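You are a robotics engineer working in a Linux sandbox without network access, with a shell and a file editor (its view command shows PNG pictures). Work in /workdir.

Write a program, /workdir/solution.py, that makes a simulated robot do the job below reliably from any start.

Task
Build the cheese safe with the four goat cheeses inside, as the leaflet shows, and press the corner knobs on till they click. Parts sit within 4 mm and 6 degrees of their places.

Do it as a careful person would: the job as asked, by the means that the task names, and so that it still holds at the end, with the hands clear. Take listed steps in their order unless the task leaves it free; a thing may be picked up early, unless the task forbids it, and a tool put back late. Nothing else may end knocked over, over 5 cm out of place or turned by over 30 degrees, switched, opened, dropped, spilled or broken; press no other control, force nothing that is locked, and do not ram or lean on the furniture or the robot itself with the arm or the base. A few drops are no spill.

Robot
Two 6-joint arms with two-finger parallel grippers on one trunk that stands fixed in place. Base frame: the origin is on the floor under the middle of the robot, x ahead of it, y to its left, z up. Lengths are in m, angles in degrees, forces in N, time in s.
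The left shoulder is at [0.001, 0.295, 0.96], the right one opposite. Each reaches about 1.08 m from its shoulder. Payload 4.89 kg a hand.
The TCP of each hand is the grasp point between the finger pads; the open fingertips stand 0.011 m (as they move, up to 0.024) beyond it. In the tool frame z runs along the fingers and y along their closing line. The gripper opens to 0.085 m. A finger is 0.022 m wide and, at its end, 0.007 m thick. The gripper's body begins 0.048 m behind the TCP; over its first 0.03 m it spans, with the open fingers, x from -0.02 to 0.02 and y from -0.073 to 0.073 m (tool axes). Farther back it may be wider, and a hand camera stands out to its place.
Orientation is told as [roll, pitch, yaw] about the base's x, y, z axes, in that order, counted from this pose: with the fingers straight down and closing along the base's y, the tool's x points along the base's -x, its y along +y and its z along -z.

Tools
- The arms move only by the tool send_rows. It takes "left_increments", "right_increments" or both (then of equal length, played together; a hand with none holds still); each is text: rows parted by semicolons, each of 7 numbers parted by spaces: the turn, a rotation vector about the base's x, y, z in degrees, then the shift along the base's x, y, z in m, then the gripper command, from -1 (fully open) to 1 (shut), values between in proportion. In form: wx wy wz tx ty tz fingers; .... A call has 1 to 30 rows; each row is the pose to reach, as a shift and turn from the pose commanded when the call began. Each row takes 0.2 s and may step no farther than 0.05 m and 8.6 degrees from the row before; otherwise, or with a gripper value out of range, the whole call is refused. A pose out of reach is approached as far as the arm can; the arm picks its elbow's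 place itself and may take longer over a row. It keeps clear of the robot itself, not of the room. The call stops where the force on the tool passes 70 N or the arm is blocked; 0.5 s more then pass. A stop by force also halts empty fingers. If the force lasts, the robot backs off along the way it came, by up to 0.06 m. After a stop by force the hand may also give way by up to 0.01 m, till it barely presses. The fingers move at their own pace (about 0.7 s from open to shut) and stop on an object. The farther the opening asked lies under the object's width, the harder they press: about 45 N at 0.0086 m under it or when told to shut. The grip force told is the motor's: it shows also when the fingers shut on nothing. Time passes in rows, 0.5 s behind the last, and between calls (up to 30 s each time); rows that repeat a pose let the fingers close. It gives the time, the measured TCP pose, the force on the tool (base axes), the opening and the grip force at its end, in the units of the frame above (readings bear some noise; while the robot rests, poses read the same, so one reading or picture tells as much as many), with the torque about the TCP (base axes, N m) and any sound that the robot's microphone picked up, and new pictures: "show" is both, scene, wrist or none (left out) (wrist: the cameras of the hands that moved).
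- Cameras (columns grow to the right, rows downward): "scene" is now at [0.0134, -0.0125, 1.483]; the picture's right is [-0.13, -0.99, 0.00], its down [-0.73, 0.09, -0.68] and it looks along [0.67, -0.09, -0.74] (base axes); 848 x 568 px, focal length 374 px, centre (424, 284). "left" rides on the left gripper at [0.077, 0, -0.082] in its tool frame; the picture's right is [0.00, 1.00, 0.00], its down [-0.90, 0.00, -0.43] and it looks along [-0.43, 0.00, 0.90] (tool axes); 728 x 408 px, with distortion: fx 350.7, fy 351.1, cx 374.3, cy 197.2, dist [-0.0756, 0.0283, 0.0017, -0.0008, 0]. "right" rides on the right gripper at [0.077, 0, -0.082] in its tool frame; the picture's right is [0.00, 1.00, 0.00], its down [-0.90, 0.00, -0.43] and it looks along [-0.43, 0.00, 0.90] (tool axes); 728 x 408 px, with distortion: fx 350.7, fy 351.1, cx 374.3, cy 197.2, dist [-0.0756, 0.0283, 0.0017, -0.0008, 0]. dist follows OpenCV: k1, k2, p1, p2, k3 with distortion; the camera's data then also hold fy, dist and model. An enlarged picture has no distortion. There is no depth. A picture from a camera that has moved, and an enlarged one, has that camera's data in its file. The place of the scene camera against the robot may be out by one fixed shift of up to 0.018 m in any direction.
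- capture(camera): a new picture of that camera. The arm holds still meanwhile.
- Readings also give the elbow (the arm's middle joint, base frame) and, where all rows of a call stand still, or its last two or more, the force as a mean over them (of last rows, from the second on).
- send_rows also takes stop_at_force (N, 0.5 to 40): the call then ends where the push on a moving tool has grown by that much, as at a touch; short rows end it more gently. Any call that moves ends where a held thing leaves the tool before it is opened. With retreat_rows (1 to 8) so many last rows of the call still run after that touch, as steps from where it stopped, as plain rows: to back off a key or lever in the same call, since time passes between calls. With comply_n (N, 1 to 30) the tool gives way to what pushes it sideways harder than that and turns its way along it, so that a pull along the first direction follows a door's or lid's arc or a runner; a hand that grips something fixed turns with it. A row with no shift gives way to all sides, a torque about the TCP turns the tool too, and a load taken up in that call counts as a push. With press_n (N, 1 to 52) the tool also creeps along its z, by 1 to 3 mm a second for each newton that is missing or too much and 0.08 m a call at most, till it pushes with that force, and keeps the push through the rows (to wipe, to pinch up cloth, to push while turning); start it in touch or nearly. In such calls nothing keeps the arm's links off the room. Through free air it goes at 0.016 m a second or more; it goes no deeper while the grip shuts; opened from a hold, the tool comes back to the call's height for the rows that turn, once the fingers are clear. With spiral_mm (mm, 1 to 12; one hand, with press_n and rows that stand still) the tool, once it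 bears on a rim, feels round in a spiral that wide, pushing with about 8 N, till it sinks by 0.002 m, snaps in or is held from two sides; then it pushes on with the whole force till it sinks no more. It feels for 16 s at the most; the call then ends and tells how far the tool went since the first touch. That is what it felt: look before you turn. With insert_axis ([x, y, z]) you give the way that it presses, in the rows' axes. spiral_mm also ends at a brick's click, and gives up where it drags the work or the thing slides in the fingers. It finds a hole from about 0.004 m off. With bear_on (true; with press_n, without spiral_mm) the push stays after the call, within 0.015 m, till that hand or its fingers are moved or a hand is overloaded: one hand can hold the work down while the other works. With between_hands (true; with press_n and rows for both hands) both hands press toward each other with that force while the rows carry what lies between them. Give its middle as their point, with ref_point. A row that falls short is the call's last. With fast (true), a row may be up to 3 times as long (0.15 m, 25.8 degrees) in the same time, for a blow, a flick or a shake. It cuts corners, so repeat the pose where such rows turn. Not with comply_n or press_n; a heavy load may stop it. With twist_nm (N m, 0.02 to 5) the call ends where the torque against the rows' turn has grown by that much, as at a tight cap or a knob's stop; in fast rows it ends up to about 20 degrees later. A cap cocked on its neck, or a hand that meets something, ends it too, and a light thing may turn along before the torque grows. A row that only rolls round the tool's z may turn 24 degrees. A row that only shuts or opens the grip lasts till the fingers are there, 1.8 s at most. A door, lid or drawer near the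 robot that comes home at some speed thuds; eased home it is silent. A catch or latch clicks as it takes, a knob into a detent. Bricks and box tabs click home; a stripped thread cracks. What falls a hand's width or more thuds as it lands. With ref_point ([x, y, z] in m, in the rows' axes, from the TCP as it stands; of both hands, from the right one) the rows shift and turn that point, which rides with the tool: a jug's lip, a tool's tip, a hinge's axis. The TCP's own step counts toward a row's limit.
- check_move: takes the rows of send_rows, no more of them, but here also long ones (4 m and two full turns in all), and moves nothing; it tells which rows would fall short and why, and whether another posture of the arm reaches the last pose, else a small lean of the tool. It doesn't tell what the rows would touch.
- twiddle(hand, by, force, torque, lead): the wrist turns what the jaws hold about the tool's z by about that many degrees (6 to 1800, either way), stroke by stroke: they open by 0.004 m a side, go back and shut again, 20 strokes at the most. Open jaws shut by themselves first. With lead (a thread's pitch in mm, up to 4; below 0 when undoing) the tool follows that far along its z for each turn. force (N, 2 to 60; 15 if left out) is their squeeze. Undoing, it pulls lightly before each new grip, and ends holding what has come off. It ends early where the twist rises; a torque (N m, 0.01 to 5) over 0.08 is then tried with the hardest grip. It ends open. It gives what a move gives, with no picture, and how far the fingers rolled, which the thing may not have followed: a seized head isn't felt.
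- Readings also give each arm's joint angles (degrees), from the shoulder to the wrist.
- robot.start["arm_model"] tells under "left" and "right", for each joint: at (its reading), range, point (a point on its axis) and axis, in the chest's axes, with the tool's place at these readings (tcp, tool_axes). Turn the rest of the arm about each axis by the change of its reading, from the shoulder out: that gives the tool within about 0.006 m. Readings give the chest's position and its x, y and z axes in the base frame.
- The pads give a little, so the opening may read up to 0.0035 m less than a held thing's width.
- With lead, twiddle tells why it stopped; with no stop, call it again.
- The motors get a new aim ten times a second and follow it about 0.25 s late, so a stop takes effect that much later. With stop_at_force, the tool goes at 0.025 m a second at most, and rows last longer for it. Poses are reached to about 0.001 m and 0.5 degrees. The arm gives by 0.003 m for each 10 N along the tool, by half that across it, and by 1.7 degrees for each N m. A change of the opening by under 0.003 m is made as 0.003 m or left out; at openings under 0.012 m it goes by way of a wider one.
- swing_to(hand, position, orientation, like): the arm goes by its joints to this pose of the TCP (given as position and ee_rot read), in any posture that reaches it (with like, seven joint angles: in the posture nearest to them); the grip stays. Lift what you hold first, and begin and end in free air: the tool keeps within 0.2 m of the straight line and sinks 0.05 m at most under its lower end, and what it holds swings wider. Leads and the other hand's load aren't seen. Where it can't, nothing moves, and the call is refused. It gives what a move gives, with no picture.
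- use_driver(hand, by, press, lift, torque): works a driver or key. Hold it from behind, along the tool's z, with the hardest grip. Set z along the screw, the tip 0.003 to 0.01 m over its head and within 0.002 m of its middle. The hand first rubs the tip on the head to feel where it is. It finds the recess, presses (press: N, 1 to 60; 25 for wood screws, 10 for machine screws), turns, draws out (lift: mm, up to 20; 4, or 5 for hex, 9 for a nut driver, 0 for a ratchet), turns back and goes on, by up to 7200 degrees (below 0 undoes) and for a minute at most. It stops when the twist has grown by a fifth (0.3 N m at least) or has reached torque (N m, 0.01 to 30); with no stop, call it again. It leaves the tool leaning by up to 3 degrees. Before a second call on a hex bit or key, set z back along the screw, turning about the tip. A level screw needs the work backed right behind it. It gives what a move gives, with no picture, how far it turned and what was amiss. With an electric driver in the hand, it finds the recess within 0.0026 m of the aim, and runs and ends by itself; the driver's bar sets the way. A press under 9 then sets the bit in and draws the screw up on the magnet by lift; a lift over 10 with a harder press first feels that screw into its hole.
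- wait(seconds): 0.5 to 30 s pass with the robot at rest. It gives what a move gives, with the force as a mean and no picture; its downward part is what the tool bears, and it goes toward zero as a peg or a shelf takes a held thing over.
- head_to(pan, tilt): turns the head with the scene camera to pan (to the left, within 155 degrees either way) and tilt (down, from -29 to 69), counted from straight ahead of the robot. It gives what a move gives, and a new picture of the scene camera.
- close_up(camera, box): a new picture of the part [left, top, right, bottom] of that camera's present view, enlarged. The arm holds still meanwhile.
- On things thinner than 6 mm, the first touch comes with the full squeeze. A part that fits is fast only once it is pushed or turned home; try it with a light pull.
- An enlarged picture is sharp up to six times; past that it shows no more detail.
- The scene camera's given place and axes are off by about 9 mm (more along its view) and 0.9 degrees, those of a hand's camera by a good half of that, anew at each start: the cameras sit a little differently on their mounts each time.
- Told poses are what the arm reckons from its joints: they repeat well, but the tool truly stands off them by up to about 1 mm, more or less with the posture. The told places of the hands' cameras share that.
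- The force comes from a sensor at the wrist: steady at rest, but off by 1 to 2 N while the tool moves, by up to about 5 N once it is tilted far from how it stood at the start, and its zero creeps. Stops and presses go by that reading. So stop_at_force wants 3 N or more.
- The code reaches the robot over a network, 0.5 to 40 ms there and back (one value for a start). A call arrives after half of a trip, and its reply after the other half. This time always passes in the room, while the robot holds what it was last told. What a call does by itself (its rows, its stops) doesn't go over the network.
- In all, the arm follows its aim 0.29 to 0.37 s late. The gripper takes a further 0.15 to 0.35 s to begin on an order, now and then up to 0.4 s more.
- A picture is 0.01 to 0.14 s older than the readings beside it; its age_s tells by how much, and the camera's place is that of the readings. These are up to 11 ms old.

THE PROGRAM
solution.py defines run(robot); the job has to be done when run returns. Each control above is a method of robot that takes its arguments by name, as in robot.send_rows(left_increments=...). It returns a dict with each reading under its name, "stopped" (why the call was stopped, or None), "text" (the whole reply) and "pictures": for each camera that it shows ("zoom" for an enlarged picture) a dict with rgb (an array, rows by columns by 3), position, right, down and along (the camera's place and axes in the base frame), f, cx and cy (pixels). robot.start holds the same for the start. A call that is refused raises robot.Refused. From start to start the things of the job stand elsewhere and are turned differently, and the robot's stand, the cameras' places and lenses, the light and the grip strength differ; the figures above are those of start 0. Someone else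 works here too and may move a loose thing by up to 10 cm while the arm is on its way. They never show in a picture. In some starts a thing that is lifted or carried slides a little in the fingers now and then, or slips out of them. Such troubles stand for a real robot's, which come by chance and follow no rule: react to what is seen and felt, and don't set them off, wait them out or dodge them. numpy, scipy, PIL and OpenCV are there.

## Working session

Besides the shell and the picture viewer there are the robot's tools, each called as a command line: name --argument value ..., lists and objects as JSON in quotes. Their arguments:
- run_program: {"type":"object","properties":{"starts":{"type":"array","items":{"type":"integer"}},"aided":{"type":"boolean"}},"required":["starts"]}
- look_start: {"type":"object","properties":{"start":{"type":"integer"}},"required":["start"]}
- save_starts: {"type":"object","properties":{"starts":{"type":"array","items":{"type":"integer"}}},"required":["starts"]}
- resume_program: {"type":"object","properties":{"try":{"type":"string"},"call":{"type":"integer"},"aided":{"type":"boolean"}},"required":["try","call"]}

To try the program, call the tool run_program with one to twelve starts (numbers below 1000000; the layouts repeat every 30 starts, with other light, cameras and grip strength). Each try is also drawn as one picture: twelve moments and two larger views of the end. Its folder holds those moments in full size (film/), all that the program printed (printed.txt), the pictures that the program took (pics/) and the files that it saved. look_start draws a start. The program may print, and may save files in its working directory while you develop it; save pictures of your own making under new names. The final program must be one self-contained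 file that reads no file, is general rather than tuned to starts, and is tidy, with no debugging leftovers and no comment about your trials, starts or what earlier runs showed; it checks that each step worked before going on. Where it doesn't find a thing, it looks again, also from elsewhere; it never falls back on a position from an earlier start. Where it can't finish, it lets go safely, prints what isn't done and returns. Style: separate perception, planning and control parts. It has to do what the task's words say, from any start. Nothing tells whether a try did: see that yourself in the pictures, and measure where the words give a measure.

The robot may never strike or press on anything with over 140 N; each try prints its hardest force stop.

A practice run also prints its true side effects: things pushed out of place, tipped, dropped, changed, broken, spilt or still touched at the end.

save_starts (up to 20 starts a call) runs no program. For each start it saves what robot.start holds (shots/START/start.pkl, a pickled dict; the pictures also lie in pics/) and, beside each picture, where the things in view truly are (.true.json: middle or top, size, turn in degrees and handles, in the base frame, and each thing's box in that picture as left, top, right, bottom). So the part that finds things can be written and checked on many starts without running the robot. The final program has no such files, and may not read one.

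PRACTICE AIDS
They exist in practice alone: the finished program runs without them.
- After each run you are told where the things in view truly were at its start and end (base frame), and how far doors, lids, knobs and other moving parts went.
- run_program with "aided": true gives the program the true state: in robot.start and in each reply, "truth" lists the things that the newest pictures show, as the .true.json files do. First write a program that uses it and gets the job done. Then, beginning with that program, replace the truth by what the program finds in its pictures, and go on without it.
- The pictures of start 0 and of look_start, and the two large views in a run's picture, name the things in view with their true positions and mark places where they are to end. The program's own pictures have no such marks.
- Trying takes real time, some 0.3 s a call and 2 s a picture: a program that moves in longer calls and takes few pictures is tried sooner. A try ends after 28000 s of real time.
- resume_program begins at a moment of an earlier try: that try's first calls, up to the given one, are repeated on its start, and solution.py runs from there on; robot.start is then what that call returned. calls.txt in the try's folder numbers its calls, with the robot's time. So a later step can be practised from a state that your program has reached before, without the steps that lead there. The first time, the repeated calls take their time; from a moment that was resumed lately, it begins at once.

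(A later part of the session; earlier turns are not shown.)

```bash
cd /workdir; cat src/30_view.py
```

```text
# ======================================================================================
# Perception
# ======================================================================================

class View:
    """A picture, its camera, and the hand that stood in front of the camera."""

    DIRECTIONS = 8
    UNSEEN = -10000  # the pixel of a point that isn't in front of the camera

    def __init__(self, picture, mount=np.eye(4), hand=()):
        self.rgb = np.asarray(picture["rgb"], np.float32)
        axes = np.column_stack([picture["right"], picture["down"], picture["along"]])
        self.told = rigid(frame(axes, picture["position"]))
        self.mount = mount
        self.hand = list(hand)
        self.focal = np.array([picture["f"], picture.get("fy", picture["f"])])
        self.middle = np.array([picture["cx"], picture["cy"]]) - 0.5
        self.distortion = picture.get("dist")
        self.size = np.array(self.rgb.shape[1::-1])

    @property
    def pose(self):
        return self.told @ self.mount

    def pixels(self, local):
        """The pixels of points in the camera's frame."""
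        depth = np.maximum(local[..., 2], 1e-3)
        x, y = (local[..., 0] / depth).clip(-2, 2), (local[..., 1] / depth).clip(-2, 2)
        if self.distortion is not None:
            k1, k2, p1, p2, k3 = self.distortion
            r2 = x * x + y * y
            scale = 1 + r2 * (k1 + r2 * (k2 + r2 * k3))
            x, y = (x * scale + 2 * p1 * x * y + p2 * (r2 + 2 * x * x),
                    y * scale + p1 * (r2 + 2 * y * y) + 2 * p2 * x * y)
        pixels = np.stack([x, y], axis=-1) * self.focal + self.middle
        return np.where(local[..., 2:] > 0.01, pixels, self.UNSEEN)

    def project(self, points):
        return self.pixels(apply(inverse(self.pose), points))

    def contains(self, pixels, border=3):
        return ((pixels >= border) & (pixels <= self.size - 1 - border)).all(axis=-1)

    def hidden(self, points, bodies):
        """Whether the hand or one of the bodies, (shape, pose) pairs, hides each point."""
        hidden = np.zeros(len(points), bool)
        eye = self.pose[:3, 3]
        sights = unit(points - eye)
        for shape, pose in [*self.hand, *bodies]:
            toward = shape.middle(pose) - eye
            if (toward @ toward - (sights @ toward) ** 2).min(initial=1) < (shape.radius + 0.001) ** 2:
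                back = inverse(pose)
                hidden |= shape.hides(apply(back, points), apply(back, eye), -0.001)
        return hidden

    def channels(self):
        """Brightness and two colour differences, each scaled so that its grain has a slope of about 1."""
        red, green, blue = np.moveaxis(self.rgb, -1, 0)
        channels = np.dstack([(red + green + blue) / 3, red - green, green - blue])
        slopes = np.gradient(cv2.GaussianBlur(channels, (0, 0), 0.5, sigmaY=1.2), axis=1)[::3, ::3]
        grain = np.percentile(np.abs(slopes), 35, axis=(0, 1)) / 0.454
        return channels / np.maximum(grain, 0.3).astype(np.float32)

    def edge_maps(self):
        """For each direction, how clearly an edge that faces this way passes near each pixel."""
        down, across = np.gradient(cv2.GaussianBlur(self.channels, (0, 0), 0.8), axis=(0, 1))
        slopes = ((across + 1j * down) ** 2).sum(axis=2)
        doubled = np.exp(-2j * np.pi * np.arange(self.DIRECTIONS) / self.DIRECTIONS).astype(np.complex64)
        clear = clarity(np.sqrt(np.abs(slopes)))
        return np.array([cv2.blur(clear * (unit_slopes.real.clip(0) ** 2), (3, 3))
                         for unit_slopes in doubled[:, None, None] * (slopes / (np.abs(slopes) + 1e-6))])

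    def uncovered(self):
        """1 where the picture shows the room, 0 where it shows the hand."""
        mask = np.ones(self.rgb.shape[:2], np.float32)
        for shape, pose in self.hand:
            for solid in shape.solids:
                pixels = self.project(apply(pose, solid.corners)).round().astype(np.int32)
                if pixels.min() > self.UNSEEN:
                    cv2.fillConvexPoly(mask, cv2.convexHull(pixels), 0)
        return cv2.erode(mask, np.ones((7, 7)))

    def tones(self):
        """Lightness, yellowness and greenness. Their differences don't depend on exposure or colour cast."""
        red, green, blue = np.moveaxis(np.log(cv2.GaussianBlur(self.rgb, (0, 0), 0.8) + 12), -1, 0)
        return np.dstack([(red + green + blue) / 3, (red + green) / 2 - blue, green - red])

    def render(self, scenery):
        """For each pixel, which thing of the scenery it shows (-1 for none), and how far ahead that is."""
        grid = np.dstack(np.meshgrid(*(np.arange(0, length, 2) for length in self.size)))
        slopes = cv2.undistortPoints(((grid - self.middle) / self.focal).reshape(-1, 1, 2), np.eye(3),
                                     np.array(self.distortion, float))
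        rays = np.dstack([slopes.reshape(grid.shape), np.ones(grid.shape[:2])]).astype(np.float32)
        sights = unit(rays)
        things, depths = np.full(grid.shape[:2], -1), np.full(grid.shape[:2], np.inf)
        for index, (shape, pose) in enumerate(scenery):
            local = inverse(self.pose) @ pose
            for solid in shape.solids:
                toward = apply(local, solid.centre)
                near = toward @ toward - (sights @ toward) ** 2 < solid.radius ** 2
                normals = solid.planes[:, :3] @ local[:3, :3].T
                rates = rays[near] @ normals.T + 1e-9
                crossings = (normals @ local[:3, 3] - solid.planes[:, 3]) / rates
                enter = np.where(rates < 0, crossings, 0).max(axis=1, initial=0)
                leave = np.where(rates > 0, crossings, np.inf).min(axis=1, initial=np.inf)
                hit = (enter > 0) & (enter < np.minimum(leave, depths[near]))
                near[near] = hit
                things[near], depths[near] = index, enter[hit]
        return tuple(image.repeat(2, axis=0).repeat(2, axis=1)[:self.size[1], :self.size[0]]
                     for image in (things, depths))

    def sample(self, image, points):
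        return cv2.remap(image, self.project(points).astype(np.float32), None, cv2.INTER_LINEAR)

    def tones_at(self, points, bodies):
        """The tones of those points that the picture shows."""
        shown = self.contains(self.project(points)) & ~self.hidden(points, bodies)
        return self.sample(self.tones, points[None])[0, shown]


def clarity(slope):
    """From 0 for a slope that may be grain to 1 for a sharp edge."""
    return (slope > 5) * slope / (slope + 12)


class EdgeSamples:
    """Points on a shape's visible outline, and the picture's edges on a line across each."""

    STEP = 0.5

    def __init__(self, view, shape, pose, others, reach=None, count=400):
        self.view, self.pose = view, pose
        eye = apply(inverse(pose), view.pose[:3, 3])
        starts, ends = shape.outline(eye)
        from_px, to_px = view.project(apply(pose, starts)), view.project(apply(pose, ends))
        lengths = np.linalg.norm(to_px - from_px, axis=1) * view.contains(from_px) * view.contains(to_px)
        totals = np.cumsum(lengths)
        self.spacing = max(3.0, totals[-1] / count)
        marks = np.arange(1.0, totals[-1], self.spacing)
        index = np.searchsorted(totals, marks)
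        share = ((totals[index] - marks) / lengths[index])[:, None]
        self.points = ends[index] + share * (starts[index] - ends[index])
        if not len(marks):
            return
        shown = ~shape.hides(self.points, eye, 1e-4) & ~view.hidden(apply(pose, self.points), others)
        self.points = self.points[shown]
        along = unit(to_px - from_px)[index[shown]]
        self.normals = along[:, ::-1] * (1, -1)
        self.origins = view.project(apply(pose, self.points))
        if reach and shown.any():
            self.pixel = np.linalg.norm(self.points - eye, axis=1).mean() / view.focal[0]
            self._scan(along, min(60.0, reach / self.pixel + 2.0))

    def support(self, shifts):
        """How much of the outline lies near edges of the picture after each of these shifts."""
        pixels = self.view.project(apply(self.pose, self.points + shifts[:, None])).round().astype(int)
        columns, rows = np.moveaxis(pixels.clip(0, self.view.size - 1), -1, 0)
        angles = np.arctan2(self.normals[:, 1], self.normals[:, 0])
        directions = np.round(angles / np.pi * View.DIRECTIONS).astype(int) % View.DIRECTIONS
        return self.spacing * self.view.edge_maps[directions, rows, columns].sum(axis=1)

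    def _scan(self, along, span):
        """Finds the colour steps on each line: their offsets in pixels and their strengths."""
        steps = np.arange(-int(span / self.STEP) - 6, int(span / self.STEP) + 7) * self.STEP
        lines = self.origins[:, None] + steps[:, None] * self.normals[:, None]
        profile = np.mean([
            cv2.remap(self.view.channels, (lines + side * along[:, None]).astype(np.float32), None,
                      cv2.INTER_CUBIC, borderMode=cv2.BORDER_REPLICATE)
            for side in (-1.5, 0.0, 1.5)], axis=0)
        slope = ndimage.gaussian_filter1d(profile, 1.5, axis=1, order=1) / self.STEP
        slope = np.linalg.norm(slope, axis=2)[:, 5:-5]
        before, here, after = slope[:, :-2], slope[:, 1:-1], slope[:, 2:]
        peak = (here > before) & (here >= after)
        bend = np.minimum(before - 2 * here + after, -1e-6)
        self.offsets = steps[6:-6] + self.STEP * (0.5 * (before - after) / bend).clip(-1, 1)
        self.strengths = peak * clarity(here)

    def predicted(self, pose, camera=None):
        """Where the points fall on their lines for another pose of the shape or the camera."""
        camera = self.view.pose if camera is None else camera
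        pixels = self.view.pixels(apply(inverse(camera) @ pose, self.points))
        return np.einsum("ij,ij->i", pixels - self.origins, self.normals)

    def match(self, predicted, width):
        """The miss to the likeliest edge of each point, and how far that edge is trusted."""
        misses = self.offsets - predicted[:, None]
        likely = self.strengths * np.exp(-0.5 * (misses / width) ** 2)
        best = np.arange(len(misses)), likely.argmax(axis=1)
        return misses[best], likely[best]


def adjust(sample, place, spread, reaches):
    """Finds the parameters that bring outlines onto the pictures' edges.

    sample(parameters, reach) gives EdgeSamples, place(parameters, samples) their predicted offsets,
    and spread is each parameter's standard deviation about zero. Returns the parameters, and for
    each view the pixels of outline that lie on an edge and those that show at all.
    """
    spread = np.asarray(spread, float)
    free = np.flatnonzero(spread)
    values = np.zeros(len(spread))
    for reach in reaches:
        groups = [group for group in sample(values, reach) if len(group.points) > 4]
        if not groups:
            return values, np.zeros(0), np.zeros(0)
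        slopes = []
        for group in groups:
            base = place(values, group)
            slopes.append(np.column_stack([
                (place(values + 0.01 * spread * np.eye(len(spread))[k], group) - base) / 0.01
                for k in free]))
        for narrowing in (0.6, 0.6, 0.45, 0.45, 0.3, 0.3, 0.2, 0.2):
            normal, pull = np.eye(len(free)), -values[free] / spread[free]
            for group, slope in zip(groups, slopes):
                width = max(1.0, narrowing * reach / group.pixel)
                misses, trust = group.match(place(values, group), width)
                weights = trust / (4 * width ** 2)
                normal += slope.T @ (slope * weights[:, None])
                pull += slope.T @ (misses * weights)
            values[free] += np.linalg.solve(normal, pull) * spread[free]
    matched = []
    for group in groups:
        width = max(1.0, 0.0004 / group.pixel)
        misses, trust = group.match(place(values, group), width)
        matched.append(group.spacing * np.sum((np.abs(misses) < width) & (trust > 0.12)))
    return values, np.array(matched), np.array([group.spacing * len(group.points) for group in groups])


@dataclass(eq=False)
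class Fit:
    pose: np.ndarray
    matched: np.ndarray  # for each view, the pixels of outline that lie on edges
    shown: np.ndarray    # and all that it shows

    @property
    def length(self):
        return self.shown.sum()

    @property
    def quality(self):
        return self.matched.sum() / max(self.length, 1)

    @property
    def convincing(self):
        return self.quality > 0.6 and self.length > 40

    @property
    def evidence(self):
        return self.length * (self.quality - 0.55)

    def witnesses(self, length):
        """How many views show at least that much of the outline, and bear it out."""
        return np.sum((self.shown > length) & (self.matched > 0.55 * self.shown))


def best_of(fits):
    return max(fits, key=lambda fit: fit.evidence)


def snap(shape, guesses, views, others, span=0.016, pitch=0.002):
    """The level shift of one of the guessed poses that puts most of the outline near edges."""
    offsets = np.arange(-span, span + pitch / 2, pitch)
    shifts = np.array(list(itertools.product(offsets, offsets, (0.0,))))
    scores = np.zeros((len(guesses), len(shifts)))
    for guess, score in zip(guesses, scores):
        groups = [EdgeSamples(view, shape, guess, others, count=120) for view in views]
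        groups = [group for group in groups if len(group.points)]
        score += sum(group.support(shifts) for group in groups)
        score /= 20 + sum(group.spacing * len(group.points) for group in groups)
    guess, index = np.unravel_index(scores.argmax(), scores.shape)
    return guesses[guess] @ shift(shifts[index])


def fit_shape(shape, guess, views, spread, others=(), axes=None, reaches=(0.005, 0.002, 0.001)):
    """Refines a pose. spread holds its three shifts and three turns about axes (or its own)."""
    axes = guess if axes is None else axes
    relative = inverse(axes) @ guess

    def posed(values):
        return axes @ shift(values[:3]) @ turn(values[3:]) @ relative

    values, *support = adjust(
        lambda values, reach: [EdgeSamples(view, shape, posed(values), others, reach) for view in views],
        lambda values, group: group.predicted(posed(values)), spread, reaches)
    return Fit(rigid(posed(values)), *support)


def align(view, sights):
    """Takes out a view's own small turn, by known things: (shape, pose, the bodies around it)."""
    values = adjust(
        lambda values, reach: [EdgeSamples(view, *sight, reach, count=100) for sight in sights],
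        lambda values, group: group.predicted(group.pose, view.pose @ turn(values)), (0.25, 0.25, 0.25),
        (0.002,))[0]
    view.mount = view.mount @ turn(values)


def fit_mount(shape, guess, views, doubt):
    """Corrects the views' mount, whose place is off by about doubt, by a shape that stands still."""
    mount = views[0].mount

    def posed(values):
        return guess @ shift(values[:3]) @ turn(values[3:6])

    def mounted(values):
        return mount @ shift(values[6:9]) @ turn(values[9:])

    def sample(values, reach):
        for view in views:
            view.mount = mounted(values)
        return [EdgeSamples(view, shape, posed(values), (), reach) for view in views]

    values, *support = adjust(
        sample, lambda values, group: group.predicted(posed(values), group.view.told @ mounted(values)),
        (0.01, 0.01, 0.01, 0.2, 0.2, 2.0, doubt, doubt, doubt, 0.7, 0.7, 0.7), (0.02, 0.012, 0.005, 0.002, 0.001))
    for view in views:
        view.mount = mounted(values)
    return Fit(rigid(posed(values)), *support)


def fit_pads(views):
    """Where the open pads seem to be, in the tool's frame, in views of the hand's camera."""
    views = [copy.copy(view) for view in views]
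    for view in views:
        (_, tool), = view.hand
        view.told, view.hand = inverse(tool) @ view.told, []
    pads = open_pads()
    starts = itertools.product((-0.0015, 0.0015), (-0.001, 0.001), np.arange(-0.013, 0.014, 0.002))
    rough = best_of(fit_shape(pads, shift(start), views[:1], (0.001, 0.001, 0.001, 0, 0, 0), reaches=(0.002, 0.001))
                    for start in starts)
    return fit_shape(pads, rough.pose, views, (0.001, 0.001, 0.001, 0, 0, 0), reaches=(0.001, 0.0005))


def calibrate(shape, guess, views):
    """Sets the true mount of the hand's camera in its views, and fits the shape that they show.

    The shape tells how the camera is turned; the pads tell better where it sits.
    """
    fit = fit_mount(shape, guess, views, 0.006)
    pads = fit_pads(views)
    note("pads", pads.pose[:3, 3], pads.quality)
    if pads.quality < 0.3:
        return fit
    for view in views:
        (_, tool), = view.hand
        view.mount = inverse(view.told) @ tool @ inverse(pads.pose) @ inverse(tool) @ view.pose
    return fit_mount(shape, fit.pose, views, 0.0002)
```

```bash
cd /workdir; grep -v "^   #" runs/025_start399/log.txt | cut -c1-200 | grep -v "option\|  job" | sed -n 118,230p; echo ------; grep -n "0.39/663" -B8 -A14 runs/025_start394/log.txt | grep -v "option\|  job" | cut -c1-200
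```

```text
 held post q 0.84/881 vs grip (0.7 -0.2 0.0 mm; -0.0 -0.5 -0.2) 
 safe q 1.00/802  part vs seat (1.5 0.6 31.5 mm; -0.2 -0.4 -0.4)
  gap post (0, 0) 0.0009
 placed post 0 q 0.95/570 (-0.0 -0.2 0.2 mm; -0.1 -0.0 -0.1) 
== call 84 t 173 cpu 51 built 6
  facings post [59, 125, 165, 109] False
 loose post q 0.93/441 (0.7 0.6 0.0 mm; 0.0 0.0 179.5) 
  facings post [186, 214, 100, 80] False
 loose post q 0.87/669 (0.5 0.6 -0.0 mm; 0.0 0.0 89.6) 
  facings post [34, -9, 117, 171] False
  facings post [34, -6, 117, 171] False
  found post 11 0.7851 726.0 1
 loose post q 0.79/726 (-0.8 -0.7 0.1 mm; 0.0 0.0 -90.3) 
  facings post [195, 157, 93, 126] False
 loose post q 0.86/633 (-0.7 -0.7 0.0 mm; 0.0 0.0 0.8) 
 held post q 0.81/876 vs grip (-0.1 0.9 -0.4 mm; 0.3 -0.0 0.1) 
 safe q 1.00/677  part vs seat (-0.9 1.7 30.8 mm; 0.3 0.0 0.1)
  gap post (0, 0) 0.0001
 placed post 0 q 0.00/0 (0.0 0.0 0.0 mm; -0.0 -0.0 0.0) 
 placed post 1 q 0.94/582 (0.0 -0.2 -0.0 mm; -0.1 0.0 0.1) 
== call 99 t 203 cpu 57 built 7
  facings post [263, 155, 51, 177] False
 loose post q 0.95/657 (0.8 -0.5 0.1 mm; 0.0 0.0 -0.7) 
 held post q 0.88/767 vs grip (-0.4 0.9 0.3 mm; 0.4 0.3 -0.2) 
 safe q 0.72/1131  part vs seat (-0.8 1.8 31.6 mm; 0.5 0.3 -0.4)
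  gap post (0, 0) 0.0004
 placed post 0 q 0.99/900 (-0.1 -0.2 0.4 mm; -0.0 0.0 0.3) 
 placed post 1 q 0.97/312 (-0.4 -0.6 0.0 mm; -0.0 -0.0 0.3) 
 placed post 3 q 0.89/639 (-0.5 0.5 0.6 mm; 0.2 0.1 -0.4) 
== call 108 t 221 cpu 59 built 8
 MISHAP a post can't be reached
 placed post 0 q 0.78/243 (-0.3 0.2 0.0 mm; 0.0 0.0 -0.5) 
 placed post 1 q 0.97/489 (0.3 -0.4 -0.2 mm; -0.0 -0.1 -0.5) 
 placed post 3 q 0.98/408 (-0.5 0.1 0.1 mm; 0.0 -0.0 0.2) 
== call 110 t 226 cpu 59 built 8
 MISHAP a post can't be reached
 placed post 0 q 0.71/240 (-0.4 0.1 -0.0 mm; 0.0 0.0 -0.3) 
 placed post 1 q 0.97/486 (0.3 -0.4 -0.2 mm; -0.0 -0.1 -0.6) 
 placed post 3 q 0.95/411 (-0.4 0.1 0.1 mm; 0.0 -0.0 0.2) 
== call 112 t 226 cpu 59 built 8
 MISHAP a post can't be reached
 placed post 0 q 0.74/243 (-0.4 0.2 0.0 mm; 0.0 0.0 -0.5) 
 placed post 1 q 0.96/486 (0.3 -0.3 -0.1 mm; -0.0 -0.1 -0.6) 
 placed post 3 q 0.96/411 (-0.4 0.1 0.1 mm; 0.0 -0.0 0.2) 
== call 114 t 228 cpu 59 built 8
end: calls 116 t 229.1 cpu 59
------
282-   #95 205.2 send_rows n11  [0.9144, -0.4145, 0.9588] [0.2, -5.2, 134.9] F [0.0, -0.2, 0.1] M [0.04, 0.01, 0.0] w 0.0365 0.1  
283-   #96 capture
284-  facings post [-131, -107, -121, -111] False
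285-  facings post [-13, -34, -25, -2] False
286: loose post q 0.39/663 (-1.5 -2.8 0.1 mm; 0.0 0.0 87.4) 
287-   #97 208.0 send_rows n8  [0.9003, -0.4753, 1.0411] [-0.2, -10.0, 69.9] F [0.0, 0.4, -0.2] M [-0.05, 0.01, -0.02] w 0.0853 0.1  
288-   #98 capture
289-   #99 209.5 send_rows n4  [0.8645, -0.4529, 1.0413] [0.1, -10.1, 45.0] F [0.7, -0.2, -0.4] M [0.04, 0.09, 0.03] w 0.0853 0.1  
290-   #100 capture
291-   #101 212.0 send_rows n9  [0.8454, -0.3428, 1.0415] [0.1, -10.1, -25.2] F [0.0, -0.1, -0.4] M [-0.01, -0.02, 0.03] w 0.0853 0.1  
292-   #102 capture
293-  knock front panel 0.8444 1080.0 0.2916
294-  knock gauze panel 0.0 0.0 0.0
295-  knock gauze panel 1.0 42.0 0.1237
296-  knock gauze panel 0.8364 165.0 0.0874
297-  guesses post [0.6493 0.606  0.5447]
298-  post facings [426, 235, 91, 285] [179, 179, 179, 180]
299-  post facings [-227, -288, -397, -350] [94, 176, 86, 5]
300-  post facings [-375, -582, -744, -531] [155, 150, 164, 174]
```

```bash
cd /workdir; sed -n 262,350p runs/025_start394/log.txt | grep -v "option\|  job" | cut -c1-200; ls runs/025_start394 runs/025_start394/pics | head -70
```

```text
   #89 189.6 send_rows n1  [0.9461, -0.4457, 0.876] [-0.1, 5.0, 134.8] F [-0.1, -0.3, -0.1] M [0.03, -0.01, 0.04] w 0.02 36.4  
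   #90 195.6 send_rows n22  [0.8305, -0.1749, 0.9168] [0.1, 4.9, 44.9] F [0.3, -0.5, -0.7] M [0.07, 0.04, 0.0] w 0.02 37.0  
   #91 capture
 held post q 0.80/738 vs grip (0.9 -0.1 -0.3 mm; 0.0 -0.4 0.0) 
 safe q 1.00/688  part vs seat (1.7 -0.6 30.0 mm; -0.1 -0.3 -0.1)
   #92 198.7 send_rows n2 {'stop_at_force': 8} [0.832, -0.1739, 0.887] [0.1, 4.9, 45.0] F [0.1, -0.8, 0.7] M [0.11, 0.08, 0.0] w 0.02 37.0 stopped in row 2 (right hand): the force on the tool changed 
  gap post (0, 0) 0.0002
   #93 200.8 send_rows n5  [0.8366, -0.1693, 0.9694] [0.0, 4.6, 45.0] F [0.2, 0.1, -1.0] M [-0.04, 0.04, 0.0] w 0.0365 0.0  
   #94 capture
 placed post 0 q 0.00/0 (0.0 0.0 0.0 mm; 0.0 0.0 0.0) 
 placed post 1 q 0.00/0 (0.0 0.0 0.0 mm; -0.0 -0.0 0.0) 
 placed post 3 q 0.88/441 (-0.1 -0.1 -0.0 mm; -0.0 -0.0 0.1) 
== call 94 t 201 cpu 53 built 8
   #95 205.2 send_rows n11  [0.9144, -0.4145, 0.9588] [0.2, -5.2, 134.9] F [0.0, -0.2, 0.1] M [0.04, 0.01, 0.0] w 0.0365 0.1  
   #96 capture
  facings post [-131, -107, -121, -111] False
  facings post [-13, -34, -25, -2] False
 loose post q 0.39/663 (-1.5 -2.8 0.1 mm; 0.0 0.0 87.4) 
   #97 208.0 send_rows n8  [0.9003, -0.4753, 1.0411] [-0.2, -10.0, 69.9] F [0.0, 0.4, -0.2] M [-0.05, 0.01, -0.02] w 0.0853 0.1  
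   #98 capture
   #99 209.5 send_rows n4  [0.8645, -0.4529, 1.0413] [0.1, -10.1, 45.0] F [0.7, -0.2, -0.4] M [0.04, 0.09, 0.03] w 0.0853 0.1  
   #100 capture
   #101 212.0 send_rows n9  [0.8454, -0.3428, 1.0415] [0.1, -10.1, -25.2] F [0.0, -0.1, -0.4] M [-0.01, -0.02, 0.03] w 0.0853 0.1  
   #102 capture
  knock front panel 0.8444 1080.0 0.2916
  knock gauze panel 0.0 0.0 0.0
  knock gauze panel 1.0 42.0 0.1237
  knock gauze panel 0.8364 165.0 0.0874
  guesses post [0.6493 0.606  0.5447]
  post facings [426, 235, 91, 285] [179, 179, 179, 180]
  post facings [-227, -288, -397, -350] [94, 176, 86, 5]
  post facings [-375, -582, -744, -531] [155, 150, 164, 174]
 suspect post q 0.92/1140 uvh [ 0.1446 -0.0379  0.0799] tilt 2 yaw 2
 suspect post q 0.38/1329 uvh [ 0.1447 -0.0394  0.0788] tilt 1 yaw -39
 suspect post q 0.24/1200 uvh [0.0094 0.2187 0.0688] tilt 6 yaw 71
   #103 217.5 send_rows n2  [0.8706, -0.3856, 1.0167] [0.0, -9.9, -35.1] F [0.4, -0.1, 0.0] M [0.0, 0.07, 0.03] w 0.0853 0.0  
   #104 capture
   #105 220.8 send_rows n13  [0.8878, -0.4501, 1.016] [0.2, -9.9, 65.0] F [-0.6, 0.4, 0.0] M [-0.06, -0.07, -0.03] w 0.0853 0.1  
   #106 capture
  post facings [302, 145, 90, 238] [0, 90, 180, 90]
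 fallen post rough 0.87 q 0.87 [429. 528.] moved (0.3 0.0 -0.1 mm; 0.0 -0.0 -0.4) uvh [ 0.1449 -0.0379  0.0798] tilt 2 yaw 1
   #107 225.2 send_rows n9  [0.909, -0.4193, 0.9593] [-1.7, -5.0, 136.8] F [0.7, -0.1, 0.1] M [0.0, 0.08, 0.01] w 0.0365 0.1  
   #108 capture
  post facings [458, 218, 143, 387] [0, 90, 180, 90]
 fallen post rough 0.84 q 0.86 [591.] moved (-0.4 0.3 0.3 mm; 0.0 0.0 -0.4) uvh [ 0.1446 -0.0377  0.0801] tilt 2 yaw 1
   #109 229.7 send_rows n3 {'stop_at_force': 4} [0.9065, -0.4126, 0.8769] [-1.7, -5.1, 136.2] F [0.0, 0.3, -0.3] M [-0.04, 0.0, 0.0] w 0.0365 0.1  
   #110 231.2 send_rows n1  [0.9065, -0.4126, 0.8771] [-1.8, -5.1, 136.2] F [0.3, 0.2, 0.4] M [0.03, -0.05, 0.0] w 0.02 37.1  
   #111 238.3 send_rows n30  [0.9353, -0.2858, 0.9175] [-1.0, -4.0, -29.6] F [0.2, 0.1, -0.1] M [-0.04, 0.02, 0.02] w 0.02 37.0  
   #112 239.6 send_rows n3  [0.9352, -0.2802, 0.9177] [-0.1, -5.0, -45.1] F [0.1, 0.2, -0.4] M [-0.05, 0.01, 0.01] w 0.02 37.0  
   #113 capture
 held post q 0.86/865 vs grip (0.5 1.0 -0.3 mm; 0.4 -0.4 0.2) 
 safe q 0.92/1962  part vs seat (1.0 1.3 30.7 mm; 0.5 -0.4 -0.1)
   #114 242.7 send_rows n2 {'stop_at_force': 8} [0.9357, -0.2799, 0.8881] [0.2, -5.4, -45.1] F [0.1, 0.0, 0.2] M [0.01, 0.0, 0.02] w 0.02 37.0 stopped in row 2 (right hand): the force on the tool chan
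  gap post (0, 0) 0.0011
   #115 244.7 send_rows n5  [0.9296, -0.2747, 0.9701] [0.2, -5.4, -45.1] F [0.2, -0.1, -1.5] M [0.0, 0.02, 0.01] w 0.0365 0.1  
   #116 capture
 placed post 0 q 0.00/0 (0.0 0.0 0.0 mm; -0.0 0.0 0.0) 
 placed post 1 q 0.98/1056 (-1.4 -1.0 -0.5 mm; -0.0 0.0 0.2) 
 placed post 2 q 0.96/537 (-0.3 0.0 0.0 mm; 0.1 0.1 0.5) 
 placed post 3 q 0.00/0 (0.0 0.0 0.0 mm; -0.0 -0.0 0.0) 
== call 116 t 245 cpu 63 built 9
   #117 249.7 send_rows n15  [0.5692, -0.1091, 0.9184] [0.0, 0.2, -134.8] F [0.1, -0.1, -0.3] M [0.03, 0.01, 0.01] w 0.0265 0.1  
   #118 capture
  facings gauze panel [457] False
 loose gauze panel q 0.88/1397 (-12.3 -0.2 0.1 mm; 0.0 0.0 -0.1) 
runs/025_start394:
calls.txt
film
film.png
log.txt
pics
printed.txt
rec.pkl
solution.py

runs/025_start394/pics:
000_left.json
000_left.png
000_right.json
000_right.png
000_scene.json
000_scene.png
002_scene.json
002_scene.png
004_right.json
004_right.png
007_right.json
007_right.png
009_right.json
009_right.png
011_right.json
011_right.png
014_right.json
014_right.png
016_right.json
016_right.png
018_right.json
018_right.png
021_right.json
021_right.png
026_right.json
026_right.png
029_right.json
029_right.png
032_right.json
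032_right.png
039_right.json
039_right.png
042_right.json
042_right.png
045_right.json
045_right.png
051_right.json
051_right.png
055_right.json
055_right.png
058_right.json
058_right.png
064_right.json
064_right.png
067_right.json
067_right.png
070_right.json
070_right.png
076_right.json
076_right.png
078_right.json
078_right.png
081_right.json
081_right.png
084_right.json
084_right.png
089_right.json
089_right.png
092_right.json
```

```bash
cd /workdir; sed -n 1,262p runs/025_start394/log.txt | grep -v "option\|  job" | cut -c1-200 | grep -n "post" | head -40; sed -n 222,263p runs/025_start394/log.txt | cut -c1-200; cat dev/replay.py
```

```text
41:  facings post [426, 239, 82, 263] False
42:  found post 0 0.8744 1314.0 3
43:  facings post [401, 105, -189, 99] False
44:  found post 0 0.7748 1785.0 4
45:  facings post [583, 342, 80, 322] False
46:  found post 0 0.8758 1788.0 4
47:  facings post [496, 215, 44, 317] False
48:  found post 0 0.8802 1503.0 4
58:found {'rack': 1, 'chees': 4, 'post': 4, 'gauze': 3, 'front': 1, 'roof': 1, 'knob': 4}
69:   post [ 0.1452 -0.0348  0.0006] -0.2 
70:   post [0.2003 0.0257 0.0003] -0.1 
71:   post [0.1451 0.0254 0.0006] 0.6 
72:   post [ 0.2002 -0.0346  0.0006] -0.4 
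174:  facings post [125, 90, 41, 74] False
175: loose post q 0.88/378 (0.0 0.1 -0.1 mm; 0.0 0.0 -0.1) 
180: held post q 0.81/597 vs grip (0.2 -0.1 0.5 mm; -0.3 -0.1 -0.0) 
183:  gap post (0, 0) 0.0009
186: placed post 1 q 0.97/408 (0.5 0.6 -0.2 mm; 0.0 -0.2 0.8) 
190:  facings post [123, 64, 27, 62] False
191: loose post q 0.90/354 (-0.8 -0.7 0.0 mm; 0.0 0.0 -0.2) 
196: held post q 0.90/585 vs grip (0.2 -0.1 -0.1 mm; 0.1 -0.2 0.0) 
199:  gap post (0, 0) 0.0005
202: placed post 0 q 0.83/303 (-0.1 -0.2 -0.0 mm; -0.1 0.0 -0.2) 
203: placed post 1 q 0.92/36 (0.2 -0.3 -0.0 mm; 0.0 0.0 0.0) 
207:  facings post [150, 135, 93, 103] False
208: loose post q 0.86/486 (-0.8 -0.1 -0.0 mm; 0.0 0.0 -0.1) 
   #75 157.6 send_rows n5  [0.8432, -0.399, 0.9677] [0.0, -10.2, 135.2] F [0.2, -0.4, -0.2] M [0.06, 0.03, -0.03] w 0.0359 0.0  
   #76 capture
 placed post 1 q 0.97/408 (0.5 0.6 -0.2 mm; 0.0 -0.2 0.8) 
== call 76 t 158 cpu 45 built 6
  job post 0 0 180 -20 141.4286
  option 62.4389 13
  job post 0 0 90 20 145.9514
  option 62.4389 13
  job post 0 0 0 20 150.3082
  option 62.4389 13
  job post 0 0 270 -20 154.9514
   #77 162.1 send_rows n4  [0.9675, -0.3835, 0.9522] [0.0, 19.9, 134.7] F [0.6, -0.3, -0.8] M [0.0, 0.07, 0.04] w 0.0359 0.0  
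   #78 capture
  facings post [123, 64, 27, 62] False
 loose post q 0.90/354 (-0.8 -0.7 0.0 mm; 0.0 0.0 -0.2) 
   #79 167.0 send_rows n3 {'stop_at_force': 4} [0.986, -0.4019, 0.8749] [0.0, 19.9, 134.7] F [-0.3, -0.5, -1.1] M [0.02, -0.07, 0.08] w 0.0359 0.1  
   #80 168.4 send_rows n1  [0.986, -0.402, 0.8749] [0.0, 19.9, 134.7] F [-0.5, -0.5, -1.1] M [-0.01, -0.07, 0.08] w 0.02 37.0  
   #81 173.6 send_rows n19  [0.7213, -0.2784, 0.9165] [0.0, 19.9, 135.2] F [0.0, 0.1, -1.1] M [-0.06, -0.02, 0.05] w 0.02 37.0  
   #82 capture
 held post q 0.90/585 vs grip (0.2 -0.1 -0.1 mm; 0.1 -0.2 0.0) 
 safe q 0.97/867  part vs seat (0.2 -0.3 31.0 mm; 0.2 -0.2 0.1)
   #83 176.1 send_rows n2 {'stop_at_force': 8} [0.7219, -0.2782, 0.886] [0.0, 19.9, 135.2] F [-0.3, -0.5, 0.1] M [-0.02, -0.07, 0.08] w 0.02 36.5 stopped in row 2 (right hand): the force on the tool c
  gap post (0, 0) 0.0005
   #84 178.2 send_rows n5  [0.7019, -0.2585, 0.9642] [0.0, 19.9, 135.2] F [0.4, 0.0, -1.0] M [-0.05, 0.02, 0.03] w 0.0365 0.1  
   #85 capture
 placed post 0 q 0.83/303 (-0.1 -0.2 -0.0 mm; -0.1 0.0 -0.2) 
 placed post 1 q 0.92/36 (0.2 -0.3 -0.0 mm; 0.0 0.0 0.0) 
== call 85 t 178 cpu 48 built 7
  job post 3 0 180 -5 161.5576
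  option 57.1757 16
  job post 3 0 90 10 169.0574
  option 56.0247 17
  job post 3 0 0 5 170.5576
  option 57.1757 16
  job post 2 0 90 -5 179.3648
   #86 183.5 send_rows n7  [0.9419, -0.4412, 0.9589] [-0.1, 5.0, 134.8] F [0.1, -0.3, -0.6] M [0.02, 0.02, 0.01] w 0.0365 0.0  
   #87 capture
  facings post [150, 135, 93, 103] False
 loose post q 0.86/486 (-0.8 -0.1 -0.0 mm; 0.0 0.0 -0.1) 
   #88 188.4 send_rows n3 {'stop_at_force': 4} [0.9461, -0.4457, 0.876] [-0.1, 5.0, 134.8] F [-0.1, -0.2, -0.5] M [0.02, -0.01, 0.04] w 0.0365 0.2  
   #89 189.6 send_rows n1  [0.9461, -0.4457, 0.876] [-0.1, 5.0, 134.8] F [-0.1, -0.3, -0.1] M [0.03, -0.01, 0.04] w 0.02 36.4  
   #90 195.6 send_rows n22  [0.8305, -0.1749, 0.9168] [0.1, 4.9, 44.9] F [0.3, -0.5, -0.7] M [0.07, 0.04, 0.0] w 0.02 37.0  
exec(open('/workdir/dev/data.py').read())
_h=open('/workdir/dev/harness.py').read(); exec(_h[:_h.index('class _Recorder')]); _S.verbose=True
class _B: pass
def restore(run,call):
    R,c=records(run); b=_B(); b.arm=_B(); _restore(b,{**c[call],'palette':c[-1]})
    def views(*ns):
        vs=[recview(R,n,b.arm.mount) for n in ns]; _S.truth=sum([v.truth or [] for v in vs],[]); return vs
    return b,views,R
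```

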